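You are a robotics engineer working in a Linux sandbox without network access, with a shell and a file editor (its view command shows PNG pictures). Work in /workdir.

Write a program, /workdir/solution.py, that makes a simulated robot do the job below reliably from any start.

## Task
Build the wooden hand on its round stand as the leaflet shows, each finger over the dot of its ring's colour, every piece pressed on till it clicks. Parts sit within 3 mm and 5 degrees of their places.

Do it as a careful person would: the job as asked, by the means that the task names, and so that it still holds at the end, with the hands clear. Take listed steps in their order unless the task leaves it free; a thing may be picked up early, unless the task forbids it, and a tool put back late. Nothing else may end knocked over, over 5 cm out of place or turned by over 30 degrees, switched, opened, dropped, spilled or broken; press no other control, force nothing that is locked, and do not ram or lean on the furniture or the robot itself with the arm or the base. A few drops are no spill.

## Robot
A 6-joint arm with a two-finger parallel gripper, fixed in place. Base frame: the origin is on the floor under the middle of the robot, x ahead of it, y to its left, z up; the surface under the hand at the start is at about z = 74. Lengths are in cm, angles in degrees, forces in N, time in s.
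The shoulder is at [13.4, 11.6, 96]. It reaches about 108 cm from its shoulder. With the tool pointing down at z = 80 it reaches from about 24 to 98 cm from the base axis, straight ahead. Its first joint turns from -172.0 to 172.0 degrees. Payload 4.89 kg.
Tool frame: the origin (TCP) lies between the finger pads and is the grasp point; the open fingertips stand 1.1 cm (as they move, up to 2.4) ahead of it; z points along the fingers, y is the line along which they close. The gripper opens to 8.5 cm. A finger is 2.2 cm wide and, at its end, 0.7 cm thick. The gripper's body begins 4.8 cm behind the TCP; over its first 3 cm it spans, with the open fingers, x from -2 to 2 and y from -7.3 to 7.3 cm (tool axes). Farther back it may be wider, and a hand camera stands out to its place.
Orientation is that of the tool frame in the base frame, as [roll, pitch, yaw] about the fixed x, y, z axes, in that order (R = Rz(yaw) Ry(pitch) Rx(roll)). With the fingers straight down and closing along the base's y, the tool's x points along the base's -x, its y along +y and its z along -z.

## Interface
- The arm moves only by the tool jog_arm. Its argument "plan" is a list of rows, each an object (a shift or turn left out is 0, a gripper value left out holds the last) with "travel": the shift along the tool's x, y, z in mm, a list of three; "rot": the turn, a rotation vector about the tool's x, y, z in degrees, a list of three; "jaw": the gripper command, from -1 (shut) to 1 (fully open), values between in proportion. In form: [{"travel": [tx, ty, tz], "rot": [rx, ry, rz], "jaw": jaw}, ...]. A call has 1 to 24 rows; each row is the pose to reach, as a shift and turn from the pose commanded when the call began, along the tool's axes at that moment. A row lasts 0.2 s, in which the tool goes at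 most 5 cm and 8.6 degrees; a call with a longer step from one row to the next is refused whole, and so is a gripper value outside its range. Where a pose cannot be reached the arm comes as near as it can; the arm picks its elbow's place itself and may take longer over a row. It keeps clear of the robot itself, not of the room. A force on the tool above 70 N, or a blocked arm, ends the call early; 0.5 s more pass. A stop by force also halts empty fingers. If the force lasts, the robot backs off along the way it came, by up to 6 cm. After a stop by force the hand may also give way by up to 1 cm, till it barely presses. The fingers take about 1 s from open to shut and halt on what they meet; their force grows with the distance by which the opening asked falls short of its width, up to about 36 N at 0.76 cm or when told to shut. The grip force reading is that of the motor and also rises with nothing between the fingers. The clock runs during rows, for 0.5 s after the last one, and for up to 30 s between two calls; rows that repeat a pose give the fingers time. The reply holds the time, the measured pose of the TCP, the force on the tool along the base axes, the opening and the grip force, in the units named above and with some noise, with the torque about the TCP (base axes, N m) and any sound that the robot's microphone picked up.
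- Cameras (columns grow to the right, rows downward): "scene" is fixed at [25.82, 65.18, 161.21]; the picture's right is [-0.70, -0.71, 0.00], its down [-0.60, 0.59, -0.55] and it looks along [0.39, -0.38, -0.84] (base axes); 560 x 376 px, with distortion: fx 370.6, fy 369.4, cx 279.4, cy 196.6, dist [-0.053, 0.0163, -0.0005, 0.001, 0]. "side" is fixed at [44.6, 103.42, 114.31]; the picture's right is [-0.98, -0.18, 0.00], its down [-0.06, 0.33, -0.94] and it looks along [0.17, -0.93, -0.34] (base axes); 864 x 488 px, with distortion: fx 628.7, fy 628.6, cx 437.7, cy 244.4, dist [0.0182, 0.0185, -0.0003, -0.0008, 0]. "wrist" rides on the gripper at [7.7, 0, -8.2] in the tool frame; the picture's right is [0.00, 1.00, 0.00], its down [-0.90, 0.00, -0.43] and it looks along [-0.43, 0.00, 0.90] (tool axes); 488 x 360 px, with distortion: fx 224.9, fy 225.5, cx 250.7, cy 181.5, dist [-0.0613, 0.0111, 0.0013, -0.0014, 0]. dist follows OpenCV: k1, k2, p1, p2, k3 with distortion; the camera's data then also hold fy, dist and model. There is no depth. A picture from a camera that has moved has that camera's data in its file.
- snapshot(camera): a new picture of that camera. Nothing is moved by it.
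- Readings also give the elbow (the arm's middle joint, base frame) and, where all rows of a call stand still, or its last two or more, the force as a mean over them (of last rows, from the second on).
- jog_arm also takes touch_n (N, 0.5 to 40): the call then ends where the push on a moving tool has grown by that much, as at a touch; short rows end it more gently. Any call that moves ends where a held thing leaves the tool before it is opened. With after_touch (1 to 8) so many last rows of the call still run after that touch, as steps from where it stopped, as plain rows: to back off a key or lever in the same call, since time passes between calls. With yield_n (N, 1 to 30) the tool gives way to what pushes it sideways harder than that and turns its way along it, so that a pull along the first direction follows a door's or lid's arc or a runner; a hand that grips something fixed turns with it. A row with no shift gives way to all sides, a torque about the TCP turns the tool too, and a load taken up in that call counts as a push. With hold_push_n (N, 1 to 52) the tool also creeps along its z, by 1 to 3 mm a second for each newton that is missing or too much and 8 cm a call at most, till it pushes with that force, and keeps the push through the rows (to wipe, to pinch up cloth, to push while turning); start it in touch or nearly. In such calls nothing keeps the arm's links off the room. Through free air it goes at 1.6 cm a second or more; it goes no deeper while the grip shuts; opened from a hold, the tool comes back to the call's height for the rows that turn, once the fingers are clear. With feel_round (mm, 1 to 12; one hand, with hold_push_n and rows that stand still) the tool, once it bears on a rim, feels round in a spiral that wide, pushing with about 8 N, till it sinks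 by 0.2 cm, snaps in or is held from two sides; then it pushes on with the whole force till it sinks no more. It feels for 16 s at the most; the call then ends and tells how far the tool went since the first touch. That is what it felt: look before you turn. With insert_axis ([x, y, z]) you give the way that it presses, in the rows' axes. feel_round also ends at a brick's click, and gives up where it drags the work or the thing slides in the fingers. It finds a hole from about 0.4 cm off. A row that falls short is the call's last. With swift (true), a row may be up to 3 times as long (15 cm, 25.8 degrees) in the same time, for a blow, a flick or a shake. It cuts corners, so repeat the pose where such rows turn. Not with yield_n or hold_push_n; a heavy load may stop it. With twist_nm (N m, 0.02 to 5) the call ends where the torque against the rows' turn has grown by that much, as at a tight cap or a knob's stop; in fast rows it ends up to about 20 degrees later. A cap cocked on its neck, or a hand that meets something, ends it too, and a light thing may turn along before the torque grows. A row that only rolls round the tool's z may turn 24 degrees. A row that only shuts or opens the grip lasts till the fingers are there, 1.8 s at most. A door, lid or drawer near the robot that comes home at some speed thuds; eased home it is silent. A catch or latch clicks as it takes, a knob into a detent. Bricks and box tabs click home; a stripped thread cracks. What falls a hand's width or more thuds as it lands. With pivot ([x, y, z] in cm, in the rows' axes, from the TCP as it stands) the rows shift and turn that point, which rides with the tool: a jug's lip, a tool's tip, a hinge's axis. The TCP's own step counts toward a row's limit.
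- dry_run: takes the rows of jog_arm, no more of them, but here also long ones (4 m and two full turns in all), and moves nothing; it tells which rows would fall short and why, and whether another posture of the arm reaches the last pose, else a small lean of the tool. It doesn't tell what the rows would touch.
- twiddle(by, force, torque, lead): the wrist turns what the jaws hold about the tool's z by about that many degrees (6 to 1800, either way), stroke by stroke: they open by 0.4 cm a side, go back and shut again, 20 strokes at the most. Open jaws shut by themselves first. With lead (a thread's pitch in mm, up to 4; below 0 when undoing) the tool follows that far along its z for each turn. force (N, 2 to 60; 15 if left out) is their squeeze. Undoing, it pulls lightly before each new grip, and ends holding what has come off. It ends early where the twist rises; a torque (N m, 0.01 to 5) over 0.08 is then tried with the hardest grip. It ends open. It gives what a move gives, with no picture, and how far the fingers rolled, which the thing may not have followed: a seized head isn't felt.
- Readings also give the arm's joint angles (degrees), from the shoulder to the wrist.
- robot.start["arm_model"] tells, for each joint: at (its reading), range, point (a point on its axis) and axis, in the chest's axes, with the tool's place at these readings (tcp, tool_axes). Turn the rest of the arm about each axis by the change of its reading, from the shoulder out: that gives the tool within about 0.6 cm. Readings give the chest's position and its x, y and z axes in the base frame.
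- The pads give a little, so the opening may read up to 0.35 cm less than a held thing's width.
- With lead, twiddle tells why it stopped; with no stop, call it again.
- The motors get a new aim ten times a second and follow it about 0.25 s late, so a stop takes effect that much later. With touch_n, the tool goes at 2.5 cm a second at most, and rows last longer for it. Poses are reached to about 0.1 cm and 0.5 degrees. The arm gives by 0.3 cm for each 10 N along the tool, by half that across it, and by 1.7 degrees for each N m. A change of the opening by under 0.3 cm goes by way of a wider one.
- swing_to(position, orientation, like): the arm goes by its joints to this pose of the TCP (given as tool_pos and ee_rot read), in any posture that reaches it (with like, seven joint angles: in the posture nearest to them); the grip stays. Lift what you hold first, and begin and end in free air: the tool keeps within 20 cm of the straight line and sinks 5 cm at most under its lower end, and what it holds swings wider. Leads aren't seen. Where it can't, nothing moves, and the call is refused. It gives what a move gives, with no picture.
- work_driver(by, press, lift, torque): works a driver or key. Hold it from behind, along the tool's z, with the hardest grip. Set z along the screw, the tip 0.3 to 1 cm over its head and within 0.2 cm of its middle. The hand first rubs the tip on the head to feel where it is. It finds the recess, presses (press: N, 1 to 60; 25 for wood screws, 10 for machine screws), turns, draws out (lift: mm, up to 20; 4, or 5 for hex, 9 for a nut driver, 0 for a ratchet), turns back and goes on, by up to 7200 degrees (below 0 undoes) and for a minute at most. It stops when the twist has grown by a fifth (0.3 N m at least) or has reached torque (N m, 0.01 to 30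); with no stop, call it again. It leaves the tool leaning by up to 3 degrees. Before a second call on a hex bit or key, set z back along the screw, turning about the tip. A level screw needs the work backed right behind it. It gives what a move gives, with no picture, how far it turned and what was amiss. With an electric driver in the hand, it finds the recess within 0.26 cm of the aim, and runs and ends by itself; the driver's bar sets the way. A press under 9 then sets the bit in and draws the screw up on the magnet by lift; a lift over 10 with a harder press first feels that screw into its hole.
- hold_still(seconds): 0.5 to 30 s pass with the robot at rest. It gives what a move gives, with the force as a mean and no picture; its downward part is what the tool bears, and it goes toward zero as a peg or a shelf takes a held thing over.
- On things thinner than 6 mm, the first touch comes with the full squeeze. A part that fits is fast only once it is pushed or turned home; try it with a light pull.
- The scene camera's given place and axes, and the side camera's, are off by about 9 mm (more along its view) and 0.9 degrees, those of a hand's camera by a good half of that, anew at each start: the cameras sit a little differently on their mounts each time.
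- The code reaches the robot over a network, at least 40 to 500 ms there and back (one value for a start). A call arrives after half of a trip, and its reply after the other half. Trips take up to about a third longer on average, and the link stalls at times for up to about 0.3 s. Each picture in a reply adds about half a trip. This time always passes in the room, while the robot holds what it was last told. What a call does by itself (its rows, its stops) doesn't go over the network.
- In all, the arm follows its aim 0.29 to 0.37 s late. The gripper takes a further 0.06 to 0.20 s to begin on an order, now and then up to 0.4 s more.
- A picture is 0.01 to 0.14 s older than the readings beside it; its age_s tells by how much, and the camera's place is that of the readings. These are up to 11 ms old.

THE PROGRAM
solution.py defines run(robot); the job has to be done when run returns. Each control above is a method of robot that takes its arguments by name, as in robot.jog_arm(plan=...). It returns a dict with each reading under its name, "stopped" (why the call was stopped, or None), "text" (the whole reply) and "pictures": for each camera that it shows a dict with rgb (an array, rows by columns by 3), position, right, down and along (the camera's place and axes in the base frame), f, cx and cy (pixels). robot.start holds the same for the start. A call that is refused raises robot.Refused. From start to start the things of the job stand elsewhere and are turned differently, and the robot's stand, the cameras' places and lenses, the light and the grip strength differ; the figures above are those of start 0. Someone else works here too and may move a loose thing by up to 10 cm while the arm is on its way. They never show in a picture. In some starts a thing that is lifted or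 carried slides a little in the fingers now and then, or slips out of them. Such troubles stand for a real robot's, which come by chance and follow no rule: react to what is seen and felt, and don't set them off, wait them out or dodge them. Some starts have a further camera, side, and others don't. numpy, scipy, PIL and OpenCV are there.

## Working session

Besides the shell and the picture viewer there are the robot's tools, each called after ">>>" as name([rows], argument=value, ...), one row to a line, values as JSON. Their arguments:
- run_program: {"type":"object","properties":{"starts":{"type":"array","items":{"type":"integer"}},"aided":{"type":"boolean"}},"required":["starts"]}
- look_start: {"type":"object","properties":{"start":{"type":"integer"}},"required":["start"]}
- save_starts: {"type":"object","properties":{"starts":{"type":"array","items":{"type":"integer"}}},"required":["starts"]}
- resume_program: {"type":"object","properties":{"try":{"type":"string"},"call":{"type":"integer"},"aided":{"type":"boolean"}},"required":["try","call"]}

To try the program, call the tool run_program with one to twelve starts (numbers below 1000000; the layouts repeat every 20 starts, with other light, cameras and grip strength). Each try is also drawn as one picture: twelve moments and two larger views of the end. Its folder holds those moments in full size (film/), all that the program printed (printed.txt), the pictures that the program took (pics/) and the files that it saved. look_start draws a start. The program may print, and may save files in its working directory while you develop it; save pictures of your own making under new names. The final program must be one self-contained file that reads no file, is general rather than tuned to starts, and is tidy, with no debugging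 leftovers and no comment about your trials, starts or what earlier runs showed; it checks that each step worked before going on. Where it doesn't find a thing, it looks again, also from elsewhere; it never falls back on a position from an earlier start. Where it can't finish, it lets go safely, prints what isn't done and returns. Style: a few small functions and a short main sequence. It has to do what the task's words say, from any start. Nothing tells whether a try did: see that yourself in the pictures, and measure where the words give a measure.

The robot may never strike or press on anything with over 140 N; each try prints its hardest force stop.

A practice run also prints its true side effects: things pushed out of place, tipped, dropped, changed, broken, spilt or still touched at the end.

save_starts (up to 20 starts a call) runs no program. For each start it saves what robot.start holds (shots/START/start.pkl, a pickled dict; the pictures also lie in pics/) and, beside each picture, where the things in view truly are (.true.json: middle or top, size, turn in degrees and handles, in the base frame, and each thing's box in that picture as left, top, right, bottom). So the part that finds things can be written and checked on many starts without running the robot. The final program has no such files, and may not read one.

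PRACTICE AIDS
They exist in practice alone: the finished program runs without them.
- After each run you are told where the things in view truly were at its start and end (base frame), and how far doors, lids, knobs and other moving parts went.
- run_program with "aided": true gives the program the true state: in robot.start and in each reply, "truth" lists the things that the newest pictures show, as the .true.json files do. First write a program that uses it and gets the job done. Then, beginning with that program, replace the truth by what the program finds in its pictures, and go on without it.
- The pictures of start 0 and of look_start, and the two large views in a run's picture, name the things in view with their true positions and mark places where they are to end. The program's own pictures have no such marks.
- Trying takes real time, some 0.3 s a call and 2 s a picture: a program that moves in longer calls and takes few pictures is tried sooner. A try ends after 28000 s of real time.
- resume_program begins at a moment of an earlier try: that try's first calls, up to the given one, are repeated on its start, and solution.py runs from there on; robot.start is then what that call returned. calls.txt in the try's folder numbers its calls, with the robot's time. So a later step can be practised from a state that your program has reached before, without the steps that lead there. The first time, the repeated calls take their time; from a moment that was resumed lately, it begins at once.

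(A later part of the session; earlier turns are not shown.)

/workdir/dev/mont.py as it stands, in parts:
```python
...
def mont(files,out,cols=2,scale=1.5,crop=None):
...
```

View /workdir/v/a.png

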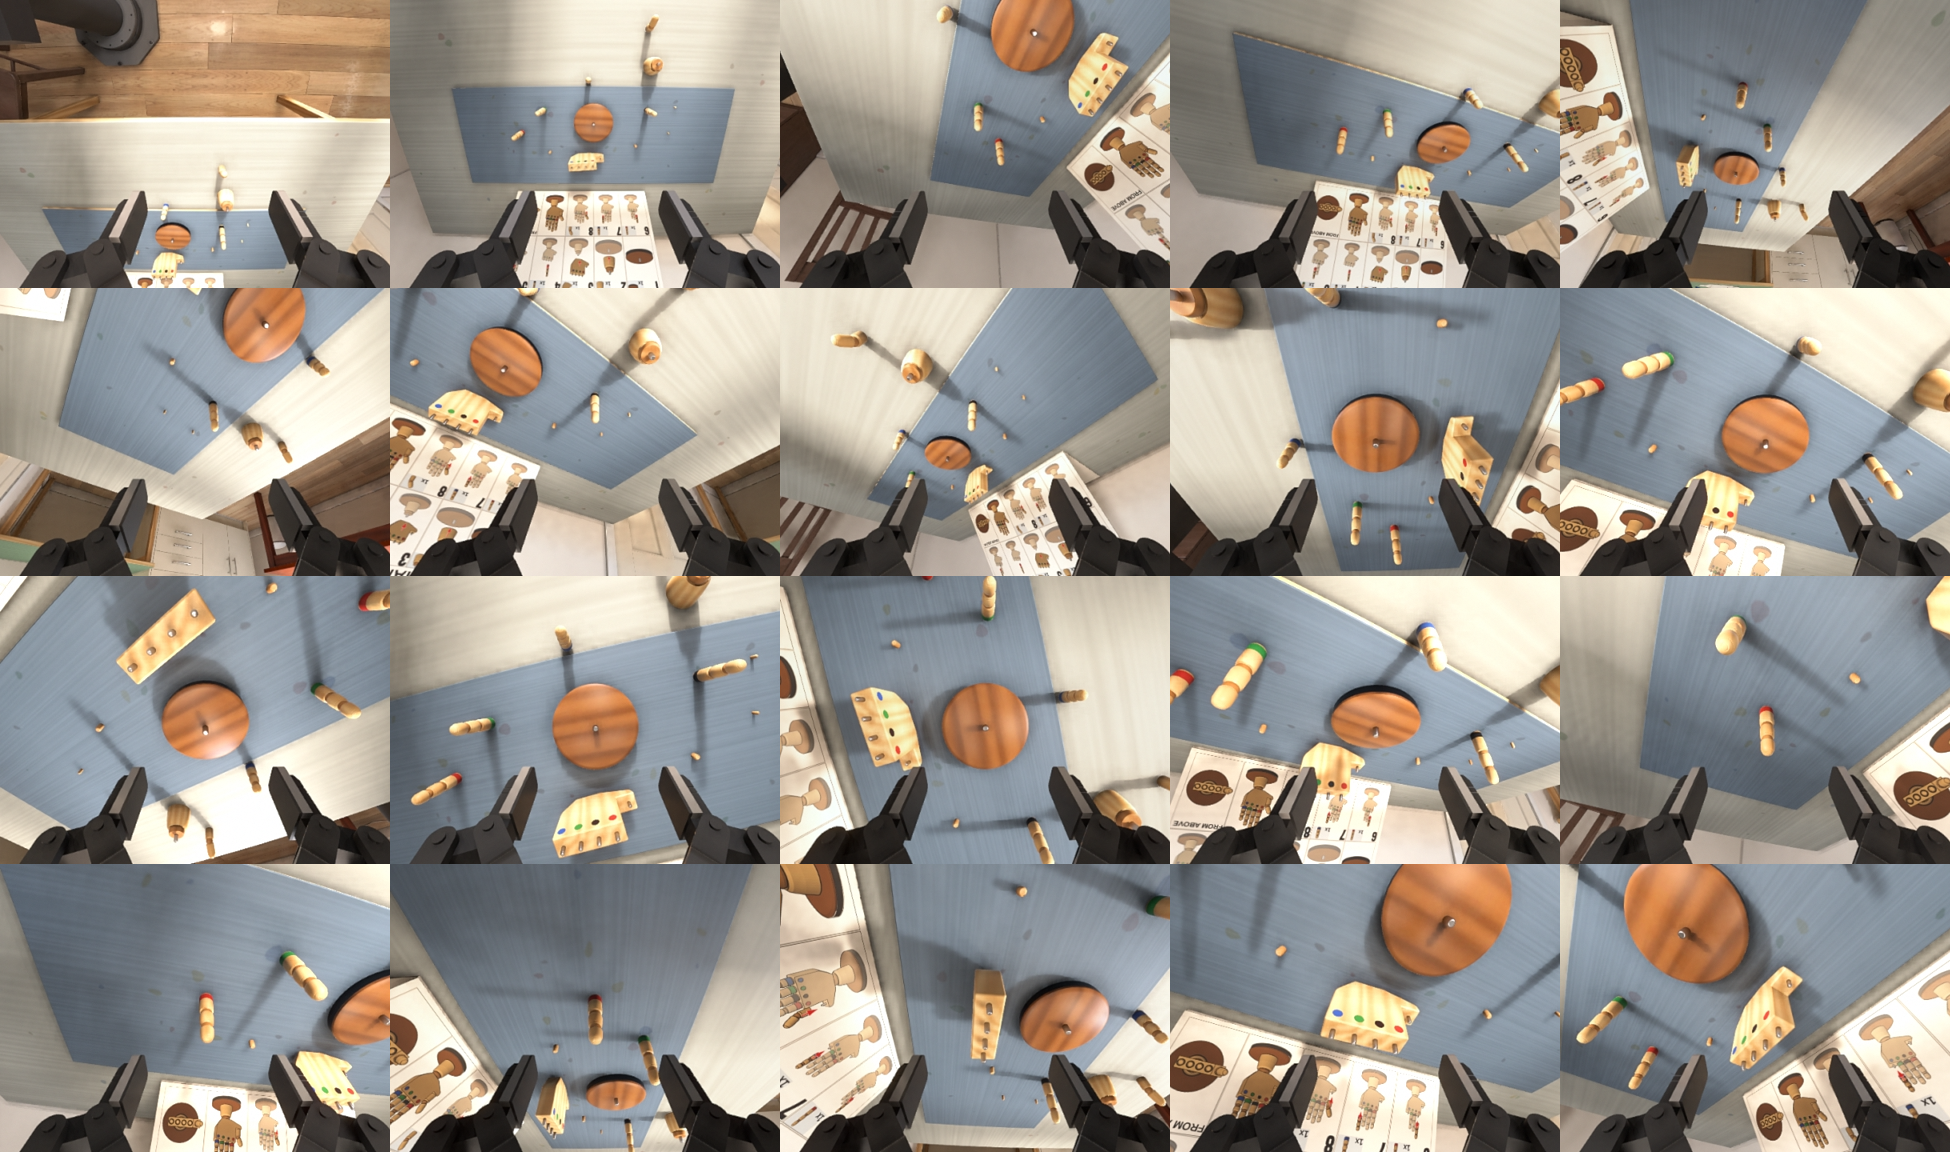

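>>> run_program(starts=[1,10,18,42,43,45,46,47,48,51,53,56], aided=true)

```text
start 1: the program ran to its end; ended at 180 s after 71 calls; force stops 0; side effects: none; picture: runs/011_start1/film.png
truly, at the start (base frame, cm): wooden wrist middle [74.5, 58.7, 77.7], turned 135.0 degrees; wooden palm middle [77.9, 35.3, 78.9], turned -128.0 degrees; black-ringed finger middle [61.5, 56.5, 78.5], turned -90.0 degrees; green-ringed finger middle [61.5, 27.5, 78.2], turned -90.0 degrees; red-ringed finger middle [68.0, 20.5, 78.1], turned -90.0 degrees; blue-ringed finger middle [73.0, 43.1, 77.4], turned -87.0 degrees; wooden thumb middle [81.4, 50.4, 77.4], turned -103.0 degrees; round hand stand middle [65.0, 41.5, 76.3], turned -90.0 degrees; wooden hand drawing board middle [70.0, 41.5, 74.9], turned -90.0 degrees
truly, at the end (base frame, cm): wooden wrist middle [74.5, 58.7, 77.7], turned 135.0 degrees; wooden palm middle [77.9, 35.3, 78.9], turned -128.0 degrees; black-ringed finger middle [61.5, 56.5, 78.5], turned -90.0 degrees; green-ringed finger middle [61.5, 27.5, 78.2], turned -90.0 degrees; red-ringed finger middle [68.0, 20.5, 78.1], turned -90.0 degrees; blue-ringed finger middle [73.0, 43.1, 77.4], turned -87.0 degrees; wooden thumb middle [81.4, 50.4, 77.4], turned -103.0 degrees; wooden hand drawing board middle [70.0, 41.5, 74.9], turned -90.0 degrees; round hand stand middle [65.0, 41.5, 76.3], turned -90.0 degrees; wooden hand leaflet middle [96.8, 44.0, 87.3], turned -91.0 degrees
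36 pics ['wooden wrist', 'wooden palm', 'black-ringed finger', 'green-ringed finger', 'red-ringed finger', 'blue-ringed finger', 'wooden thumb', 'round hand stand', 'wooden hand drawing board', 'wooden hand leaflet']

start 10: the program ran to its end; ended at 176 s after 71 calls; force stops 0; side effects: none; picture: runs/011_start10/film.png
truly, at the start (base frame, cm): wooden wrist middle [61.2, 55.6, 77.7], turned -140.0 degrees; wooden palm middle [83.4, 50.1, 78.9], turned -161.0 degrees; black-ringed finger middle [66.5, 46.5, 78.5], turned -90.0 degrees; green-ringed finger middle [66.5, 17.5, 78.2], turned -90.0 degrees; red-ringed finger middle [73.0, 10.5, 78.1], turned -90.0 degrees; blue-ringed finger middle [62.0, 61.2, 77.4], turned -82.0 degrees; wooden thumb middle [85.7, 35.7, 77.4], turned -109.0 degrees; round hand stand middle [70.0, 31.5, 76.3], turned -90.0 degrees
truly, at the end (base frame, cm): wooden wrist middle [61.2, 55.6, 77.7], turned -140.0 degrees; wooden palm middle [83.4, 50.1, 78.9], turned -161.0 degrees; black-ringed finger middle [66.5, 46.5, 78.5], turned -90.0 degrees; green-ringed finger middle [66.5, 17.5, 78.2], turned -90.0 degrees; red-ringed finger middle [73.0, 10.5, 78.1], turned -90.0 degrees; blue-ringed finger middle [62.0, 61.2, 77.4], turned -82.0 degrees; wooden thumb middle [85.7, 35.7, 77.4], turned -109.0 degrees; round hand stand middle [70.0, 31.5, 76.3], turned -90.0 degrees; wooden hand drawing board middle [75.0, 31.5, 74.9], turned -90.0 degrees
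36 pics ['wooden wrist', 'wooden palm', 'black-ringed finger', 'green-ringed finger', 'red-ringed finger', 'blue-ringed finger', 'wooden thumb', 'round hand stand', 'wooden hand drawing board', 'wooden hand leaflet']

start 18: the program ran to its end; ended at 162 s after 71 calls; force stops 0; side effects: none; picture: runs/011_start18/film.png
truly, at the start (base frame, cm): wooden wrist middle [74.9, 46.8, 77.7], turned -56.0 degrees; wooden palm middle [79.8, 36.6, 78.9], turned -178.0 degrees; black-ringed finger middle [61.5, 51.5, 78.5], turned -90.0 degrees; green-ringed finger middle [61.5, 22.5, 78.2], turned -90.0 degrees; red-ringed finger middle [68.0, 15.5, 78.1], turned -90.0 degrees; blue-ringed finger middle [56.1, 41.5, 77.4], turned 111.0 degrees; wooden thumb middle [68.9, 62.8, 77.4], turned 78.0 degrees; round hand stand middle [65.0, 36.5, 76.3], turned -90.0 degrees; wooden hand drawing board middle [70.0, 36.5, 74.9], turned -90.0 degrees
truly, at the end (base frame, cm): wooden wrist middle [74.9, 46.8, 77.7], turned -56.0 degrees; wooden palm middle [79.8, 36.6, 78.9], turned -178.0 degrees; black-ringed finger middle [61.5, 51.5, 78.5], turned -90.0 degrees; green-ringed finger middle [61.5, 22.5, 78.2], turned -90.0 degrees; red-ringed finger middle [68.0, 15.5, 78.1], turned -90.0 degrees; blue-ringed finger middle [56.1, 41.5, 77.4], turned 111.0 degrees; wooden thumb middle [68.9, 62.8, 77.4], turned 78.0 degrees; round hand stand middle [65.0, 36.5, 76.3], turned -90.0 degrees; wooden hand drawing board middle [70.0, 36.5, 74.9], turned -90.0 degrees; wooden hand leaflet middle [96.4, 41.4, 87.3], turned -90.0 degrees
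36 pics ['wooden wrist', 'wooden palm', 'black-ringed finger', 'green-ringed finger', 'red-ringed finger', 'blue-ringed finger', 'wooden thumb', 'round hand stand', 'wooden hand drawing board', 'wooden hand leaflet']

start 42: the program ran to its end; ended at 140 s after 70 calls; force stops 0; side effects: none; picture: runs/011_start42/film.png
truly, at the start (base frame, cm): wooden wrist middle [79.4, 35.6, 77.7], turned -73.0 degrees; wooden palm middle [51.0, 25.5, 78.1], turned 68.0 degrees; black-ringed finger middle [61.5, 51.5, 78.5], turned -90.0 degrees; green-ringed finger middle [61.5, 22.5, 78.2], turned -90.0 degrees; red-ringed finger middle [68.0, 15.5, 78.1], turned -90.0 degrees; blue-ringed finger middle [70.7, 47.8, 77.4], turned -126.0 degrees; wooden thumb middle [73.6, 35.0, 77.4], turned 176.0 degrees; round hand stand middle [65.0, 36.5, 76.3], turned -90.0 degrees; wooden hand drawing board middle [70.0, 36.5, 74.9], turned -90.0 degrees
truly, at the end (base frame, cm): wooden wrist middle [79.4, 35.6, 77.7], turned -73.0 degrees; wooden palm middle [51.0, 25.5, 78.1], turned 68.0 degrees; black-ringed finger middle [61.5, 51.5, 78.5], turned -90.0 degrees; green-ringed finger middle [61.5, 22.5, 78.2], turned -90.0 degrees; red-ringed finger middle [68.0, 15.5, 78.1], turned -90.0 degrees; blue-ringed finger middle [70.7, 47.8, 77.4], turned -126.0 degrees; wooden thumb middle [73.6, 35.0, 77.4], turned 176.0 degrees; round hand stand middle [65.0, 36.5, 76.3], turned -90.0 degrees; wooden hand drawing board middle [70.0, 36.5, 74.9], turned -90.0 degrees; wooden hand leaflet middle [97.3, 37.0, 87.3], turned -89.0 degrees
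36 pics ['wooden wrist', 'wooden palm', 'black-ringed finger', 'green-ringed finger', 'red-ringed finger', 'blue-ringed finger', 'wooden thumb', 'round hand stand', 'wooden hand drawing board', 'wooden hand leaflet']

start 43: the program ran to its end; ended at 137 s after 71 calls; force stops 0; side effects: none; picture: runs/011_start43/film.png
truly, at the start (base frame, cm): wooden wrist middle [60.0, 24.9, 76.9], turned -24.0 degrees; wooden palm middle [60.6, -3.6, 78.1], turned 0.0 degrees; black-ringed finger middle [71.5, 26.5, 78.5], turned -90.0 degrees; green-ringed finger middle [71.5, -2.5, 78.2], turned -90.0 degrees; red-ringed finger middle [78.0, -9.5, 78.1], turned -90.0 degrees; blue-ringed finger middle [68.7, 41.9, 77.4], turned -103.0 degrees; wooden thumb middle [59.0, 12.7, 76.6], turned 29.0 degrees; round hand stand middle [75.0, 11.5, 76.3], turned -90.0 degrees
truly, at the end (base frame, cm): wooden wrist middle [60.0, 24.9, 76.9], turned -24.0 degrees; wooden palm middle [60.6, -3.6, 78.1], turned 0.0 degrees; black-ringed finger middle [71.5, 26.5, 78.5], turned -90.0 degrees; green-ringed finger middle [71.5, -2.5, 78.2], turned -90.0 degrees; red-ringed finger middle [78.0, -9.5, 78.1], turned -90.0 degrees; blue-ringed finger middle [68.7, 41.9, 77.4], turned -103.0 degrees; wooden thumb middle [59.0, 12.7, 76.6], turned 29.0 degrees; round hand stand middle [75.0, 11.5, 76.3], turned -90.0 degrees; wooden hand drawing board middle [80.0, 11.5, 74.9], turned -90.0 degrees
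36 pics ['wooden wrist', 'wooden palm', 'black-ringed finger', 'green-ringed finger', 'red-ringed finger', 'blue-ringed finger', 'wooden thumb', 'round hand stand', 'wooden hand drawing board', 'wooden hand leaflet']

start 45: the program ran to its end; ended at 167 s after 71 calls; force stops 0; side effects: none; picture: runs/011_start45/film.png
truly, at the start (base frame, cm): wooden wrist middle [64.7, 50.1, 77.7], turned -144.0 degrees; wooden palm middle [57.4, 44.2, 78.9], turned -109.0 degrees; black-ringed finger middle [51.5, 46.5, 78.5], turned -90.0 degrees; green-ringed finger middle [51.5, 17.5, 78.2], turned -90.0 degrees; red-ringed finger middle [58.0, 10.5, 78.1], turned -90.0 degrees; blue-ringed finger middle [47.2, 39.3, 77.4], turned -142.0 degrees; wooden thumb middle [66.0, 43.3, 77.4], turned 13.0 degrees
truly, at the end (base frame, cm): wooden wrist middle [64.7, 50.1, 77.7], turned -144.0 degrees; wooden palm middle [57.4, 44.2, 78.9], turned -109.0 degrees; black-ringed finger middle [51.5, 46.5, 78.5], turned -90.0 degrees; green-ringed finger middle [51.5, 17.5, 78.2], turned -90.0 degrees; red-ringed finger middle [58.0, 10.5, 78.1], turned -90.0 degrees; blue-ringed finger middle [47.2, 39.3, 77.4], turned -142.0 degrees; wooden thumb middle [66.0, 43.3, 77.4], turned 13.0 degrees; wooden hand drawing board middle [60.0, 31.5, 74.9], turned -90.0 degrees; round hand stand middle [55.0, 31.5, 76.3], turned -90.0 degrees; wooden hand leaflet middle [87.7, 30.7, 87.3], turned -91.0 degrees
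36 pics ['wooden wrist', 'wooden palm', 'black-ringed finger', 'green-ringed finger', 'red-ringed finger', 'blue-ringed finger', 'wooden thumb', 'round hand stand', 'wooden hand drawing board', 'wooden hand leaflet']

start 46: the program ran to its end; ended at 177 s after 71 calls; force stops 0; side effects: none; picture: runs/011_start46/film.png
truly, at the start (base frame, cm): wooden wrist middle [47.5, 33.0, 76.9], turned -159.0 degrees; wooden palm middle [80.1, 32.1, 78.9], turned -38.0 degrees; black-ringed finger middle [61.5, 46.5, 78.5], turned -90.0 degrees; green-ringed finger middle [61.5, 17.5, 78.2], turned -90.0 degrees; red-ringed finger middle [68.0, 10.5, 78.1], turned -90.0 degrees; blue-ringed finger middle [42.8, 45.5, 76.6], turned 102.0 degrees; wooden thumb middle [61.6, 42.6, 77.4], turned -145.0 degrees; round hand stand middle [65.0, 31.5, 76.3], turned -90.0 degrees; wooden hand drawing board middle [70.0, 31.5, 74.9], turned -90.0 degrees
truly, at the end (base frame, cm): wooden wrist middle [47.5, 33.0, 76.9], turned -159.0 degrees; wooden palm middle [80.1, 32.1, 78.9], turned -38.0 degrees; black-ringed finger middle [61.5, 46.5, 78.5], turned -90.0 degrees; green-ringed finger middle [61.5, 17.5, 78.2], turned -90.0 degrees; red-ringed finger middle [68.0, 10.5, 78.1], turned -90.0 degrees; blue-ringed finger middle [42.8, 45.5, 76.6], turned 102.0 degrees; wooden thumb middle [61.6, 42.6, 77.4], turned -145.0 degrees; round hand stand middle [65.0, 31.5, 76.3], turned -90.0 degrees; wooden hand drawing board middle [70.0, 31.5, 74.9], turned -90.0 degrees; wooden hand leaflet middle [97.6, 30.2, 87.3], turned -89.0 degrees
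36 pics ['wooden wrist', 'wooden palm', 'black-ringed finger', 'green-ringed finger', 'red-ringed finger', 'blue-ringed finger', 'wooden thumb', 'round hand stand', 'wooden hand drawing board', 'wooden hand leaflet']

start 47: the program ran to its end; ended at 139 s after 71 calls; force stops 0; side effects: none; picture: runs/011_start47/film.png
truly, at the start (base frame, cm): wooden wrist middle [51.8, 56.3, 77.7], turned -22.0 degrees; wooden palm middle [72.3, 33.8, 78.9], turned 81.0 degrees; black-ringed finger middle [51.5, 41.5, 78.5], turned -90.0 degrees; green-ringed finger middle [51.5, 12.5, 78.2], turned -90.0 degrees; red-ringed finger middle [58.0, 5.5, 78.1], turned -90.0 degrees; blue-ringed finger middle [59.0, 53.6, 77.4], turned -41.0 degrees; wooden thumb middle [64.7, 50.4, 77.4], turned -100.0 degrees; round hand stand middle [55.0, 26.5, 76.3], turned -90.0 degrees; wooden hand drawing board middle [60.0, 26.5, 74.9], turned -90.0 degrees
truly, at the end (base frame, cm): wooden wrist middle [51.8, 56.3, 77.7], turned -22.0 degrees; wooden palm middle [72.3, 33.8, 78.9], turned 81.0 degrees; black-ringed finger middle [51.5, 41.5, 78.5], turned -90.0 degrees; green-ringed finger middle [51.5, 12.5, 78.2], turned -90.0 degrees; red-ringed finger middle [58.0, 5.5, 78.1], turned -90.0 degrees; blue-ringed finger middle [59.0, 53.6, 77.4], turned -41.0 degrees; wooden thumb middle [64.7, 50.4, 77.4], turned -100.0 degrees; round hand stand middle [55.0, 26.5, 76.3], turned -90.0 degrees; wooden hand drawing board middle [60.0, 26.5, 74.9], turned -90.0 degrees
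36 pics ['wooden wrist', 'wooden palm', 'black-ringed finger', 'green-ringed finger', 'red-ringed finger', 'blue-ringed finger', 'wooden thumb', 'round hand stand', 'wooden hand drawing board', 'wooden hand leaflet']

start 48: the program ran to its end; ended at 146 s after 70 calls; force stops 0; side effects: none; picture: runs/011_start48/film.png
truly, at the start (base frame, cm): wooden wrist middle [82.9, 29.8, 77.7], turned 128.0 degrees; wooden palm middle [68.5, 17.4, 78.9], turned 41.0 degrees; black-ringed finger middle [61.5, 46.5, 78.5], turned -90.0 degrees; green-ringed finger middle [61.5, 17.5, 78.2], turned -90.0 degrees; red-ringed finger middle [68.0, 10.5, 78.1], turned -90.0 degrees; blue-ringed finger middle [71.9, 60.6, 77.4], turned 89.0 degrees; wooden thumb middle [78.7, 52.7, 77.4], turned 13.0 degrees; round hand stand middle [65.0, 31.5, 76.3], turned -90.0 degrees; wooden hand drawing board middle [70.0, 31.5, 74.9], turned -90.0 degrees
truly, at the end (base frame, cm): wooden wrist middle [82.9, 29.8, 77.7], turned 128.0 degrees; wooden palm middle [68.5, 17.4, 78.9], turned 41.0 degrees; black-ringed finger middle [61.5, 46.5, 78.5], turned -90.0 degrees; green-ringed finger middle [61.5, 17.5, 78.2], turned -90.0 degrees; red-ringed finger middle [68.0, 10.5, 78.1], turned -90.0 degrees; blue-ringed finger middle [71.9, 60.6, 77.4], turned 89.0 degrees; wooden thumb middle [78.7, 52.7, 77.4], turned 13.0 degrees; wooden hand drawing board middle [70.0, 31.5, 74.9], turned -90.0 degrees; round hand stand middle [65.0, 31.5, 76.3], turned -90.0 degrees; wooden hand leaflet middle [97.0, 31.5, 87.3], turned -90.0 degrees
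36 pics ['wooden wrist', 'wooden palm', 'black-ringed finger', 'green-ringed finger', 'red-ringed finger', 'blue-ringed finger', 'wooden thumb', 'round hand stand', 'wooden hand drawing board', 'wooden hand leaflet']

start 51: the program ran to its end; ended at 159 s after 71 calls; force stops 0; side effects: none; picture: runs/011_start51/film.png
truly, at the start (base frame, cm): wooden wrist middle [72.2, 39.1, 77.7], turned 88.0 degrees; wooden palm middle [67.6, 54.0, 78.9], turned 95.0 degrees; black-ringed finger middle [51.5, 51.5, 78.5], turned -90.0 degrees; green-ringed finger middle [51.5, 22.5, 78.2], turned -90.0 degrees; red-ringed finger middle [58.0, 15.5, 78.1], turned -90.0 degrees; blue-ringed finger middle [39.0, 48.1, 76.6], turned 98.0 degrees; wooden thumb middle [69.5, 33.3, 77.4], turned -36.0 degrees; round hand stand middle [55.0, 36.5, 76.3], turned -90.0 degrees; wooden hand drawing board middle [60.0, 36.5, 74.9], turned -90.0 degrees
truly, at the end (base frame, cm): wooden wrist middle [72.2, 39.1, 77.7], turned 88.0 degrees; wooden palm middle [67.6, 54.0, 78.9], turned 95.0 degrees; black-ringed finger middle [51.5, 51.5, 78.5], turned -90.0 degrees; green-ringed finger middle [51.5, 22.5, 78.2], turned -90.0 degrees; red-ringed finger middle [58.0, 15.5, 78.1], turned -90.0 degrees; blue-ringed finger middle [39.0, 48.1, 76.6], turned 98.0 degrees; wooden thumb middle [69.5, 33.3, 77.4], turned -36.0 degrees; wooden hand drawing board middle [60.0, 36.5, 74.9], turned -90.0 degrees; round hand stand middle [55.0, 36.5, 76.3], turned -90.0 degrees; wooden hand leaflet middle [87.6, 37.2, 87.3], turned -92.0 degrees
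36 pics ['wooden wrist', 'wooden palm', 'black-ringed finger', 'green-ringed finger', 'red-ringed finger', 'blue-ringed finger', 'wooden thumb', 'round hand stand', 'wooden hand drawing board', 'wooden hand leaflet']

start 53: the program ran to its end; ended at 150 s after 71 calls; force stops 0; side effects: none; picture: runs/011_start53/film.png
truly, at the start (base frame, cm): wooden wrist middle [74.7, 57.0, 77.7], turned -99.0 degrees; wooden palm middle [49.4, 22.6, 78.1], turned 32.0 degrees; black-ringed finger middle [61.5, 51.5, 78.5], turned -90.0 degrees; green-ringed finger middle [61.5, 22.5, 78.2], turned -90.0 degrees; red-ringed finger middle [68.0, 15.5, 78.1], turned -90.0 degrees; blue-ringed finger middle [50.2, 43.9, 76.6], turned -105.0 degrees; wooden thumb middle [74.1, 65.8, 77.4], turned 31.0 degrees
truly, at the end (base frame, cm): wooden wrist middle [74.7, 57.0, 77.7], turned -99.0 degrees; wooden palm middle [49.4, 22.6, 78.1], turned 32.0 degrees; black-ringed finger middle [61.5, 51.5, 78.5], turned -90.0 degrees; green-ringed finger middle [61.5, 22.5, 78.2], turned -90.0 degrees; red-ringed finger middle [68.0, 15.5, 78.1], turned -90.0 degrees; blue-ringed finger middle [50.2, 43.9, 76.6], turned -105.0 degrees; wooden thumb middle [74.1, 65.8, 77.4], turned 31.0 degrees; wooden hand drawing board middle [70.0, 36.5, 74.9], turned -90.0 degrees; round hand stand middle [65.0, 36.5, 76.3], turned -90.0 degrees; wooden hand leaflet middle [96.8, 36.6, 87.3], turned -91.0 degrees
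36 pics ['wooden wrist', 'wooden palm', 'black-ringed finger', 'green-ringed finger', 'red-ringed finger', 'blue-ringed finger', 'wooden thumb', 'round hand stand', 'wooden hand drawing board', 'wooden hand leaflet']

start 56: the program ran to its end; ended at 137 s after 70 calls; force stops 0; side effects: none; picture: runs/011_start56/film.png
truly, at the start (base frame, cm): wooden wrist middle [44.6, 43.6, 76.9], turned 166.0 degrees; wooden palm middle [73.2, 21.2, 78.9], turned 126.0 degrees; black-ringed finger middle [56.5, 51.5, 78.5], turned -90.0 degrees; green-ringed finger middle [56.5, 22.5, 78.2], turned -90.0 degrees; red-ringed finger middle [63.0, 15.5, 78.1], turned -90.0 degrees; blue-ringed finger middle [42.0, 38.3, 76.6], turned 145.0 degrees; wooden thumb middle [66.2, 58.9, 77.4], turned -171.0 degrees; round hand stand middle [60.0, 36.5, 76.3], turned -90.0 degrees
truly, at the end (base frame, cm): wooden wrist middle [44.6, 43.6, 76.9], turned 166.0 degrees; wooden palm middle [73.2, 21.2, 78.9], turned 126.0 degrees; black-ringed finger middle [56.5, 51.5, 78.5], turned -90.0 degrees; green-ringed finger middle [56.5, 22.5, 78.2], turned -90.0 degrees; red-ringed finger middle [63.0, 15.5, 78.1], turned -90.0 degrees; blue-ringed finger middle [42.0, 38.3, 76.6], turned 145.0 degrees; wooden thumb middle [66.2, 58.9, 77.4], turned -171.0 degrees; wooden hand drawing board middle [65.0, 36.5, 74.9], turned -90.0 degrees; round hand stand middle [60.0, 36.5, 76.3], turned -90.0 degrees; wooden hand leaflet middle [91.6, 39.5, 87.3], turned -90.0 degrees
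move None [-0.22  0.28  0.13 -0.   -0.   -0.  ] [22.4 21.8 58.8 73.8 87.4 22.4] [22.  21.8 59.  73.8 87.2 21.8]
36 pics ['wooden wrist', 'wooden palm', 'black-ringed finger', 'green-ringed finger', 'red-ringed finger', 'blue-ringed finger', 'wooden thumb', 'round hand stand', 'wooden hand drawing board', 'wooden hand leaflet']
```

```bash
cd /workdir; cat > dev/data.py <<'EOF'
import pickle,glob,re,numpy as np
RUNS={int(re.search(r'start(\d+)',p).group(1)):p for p in sorted(glob.glob('/workdir/runs/01[01]_start*'))}
def load(s): return pickle.load(open(RUNS[s]+'/log.pkl','rb'))
EOF
python3 - <<'EOF'
import sys; sys.path.insert(0,'dev')
from data import *; from mont import mont
import cv2
ims=[]
for s,tag in ((42,'black-ringed finger'),(47,'blue-ringed finger'),(51,'wooden thumb'),(42,'wooden wrist'),(56,'wooden palm')):
    d=load(s)
    for e in d['log']:
        if e['tag']==tag: ims.append(e['pic']['rgb'][181-60:181+60,250-60:250+60,::-1])
mont(ims,'v/a.png',5,3.2)
ims=[]
for s in (42,47): 
    d=load(s); ims.append(d['log'][2]['pic']['rgb'][...,::-1])
ims+= [cv2.imread('runs/008_start9/x_15_black-ringed finger_lifted.png'),cv2.imread('runs/008_start9/x_09_wooden palm_lifted.png'),cv2.imread('runs/008_start9/x_38_wooden thumb_lifted.png'),cv2.imread('runs/008_start9/x_28_red-ringed finger_on.png')]
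mont(ims,'v/b.png',3,1.3)
EOF
```

```text
(no output)
```

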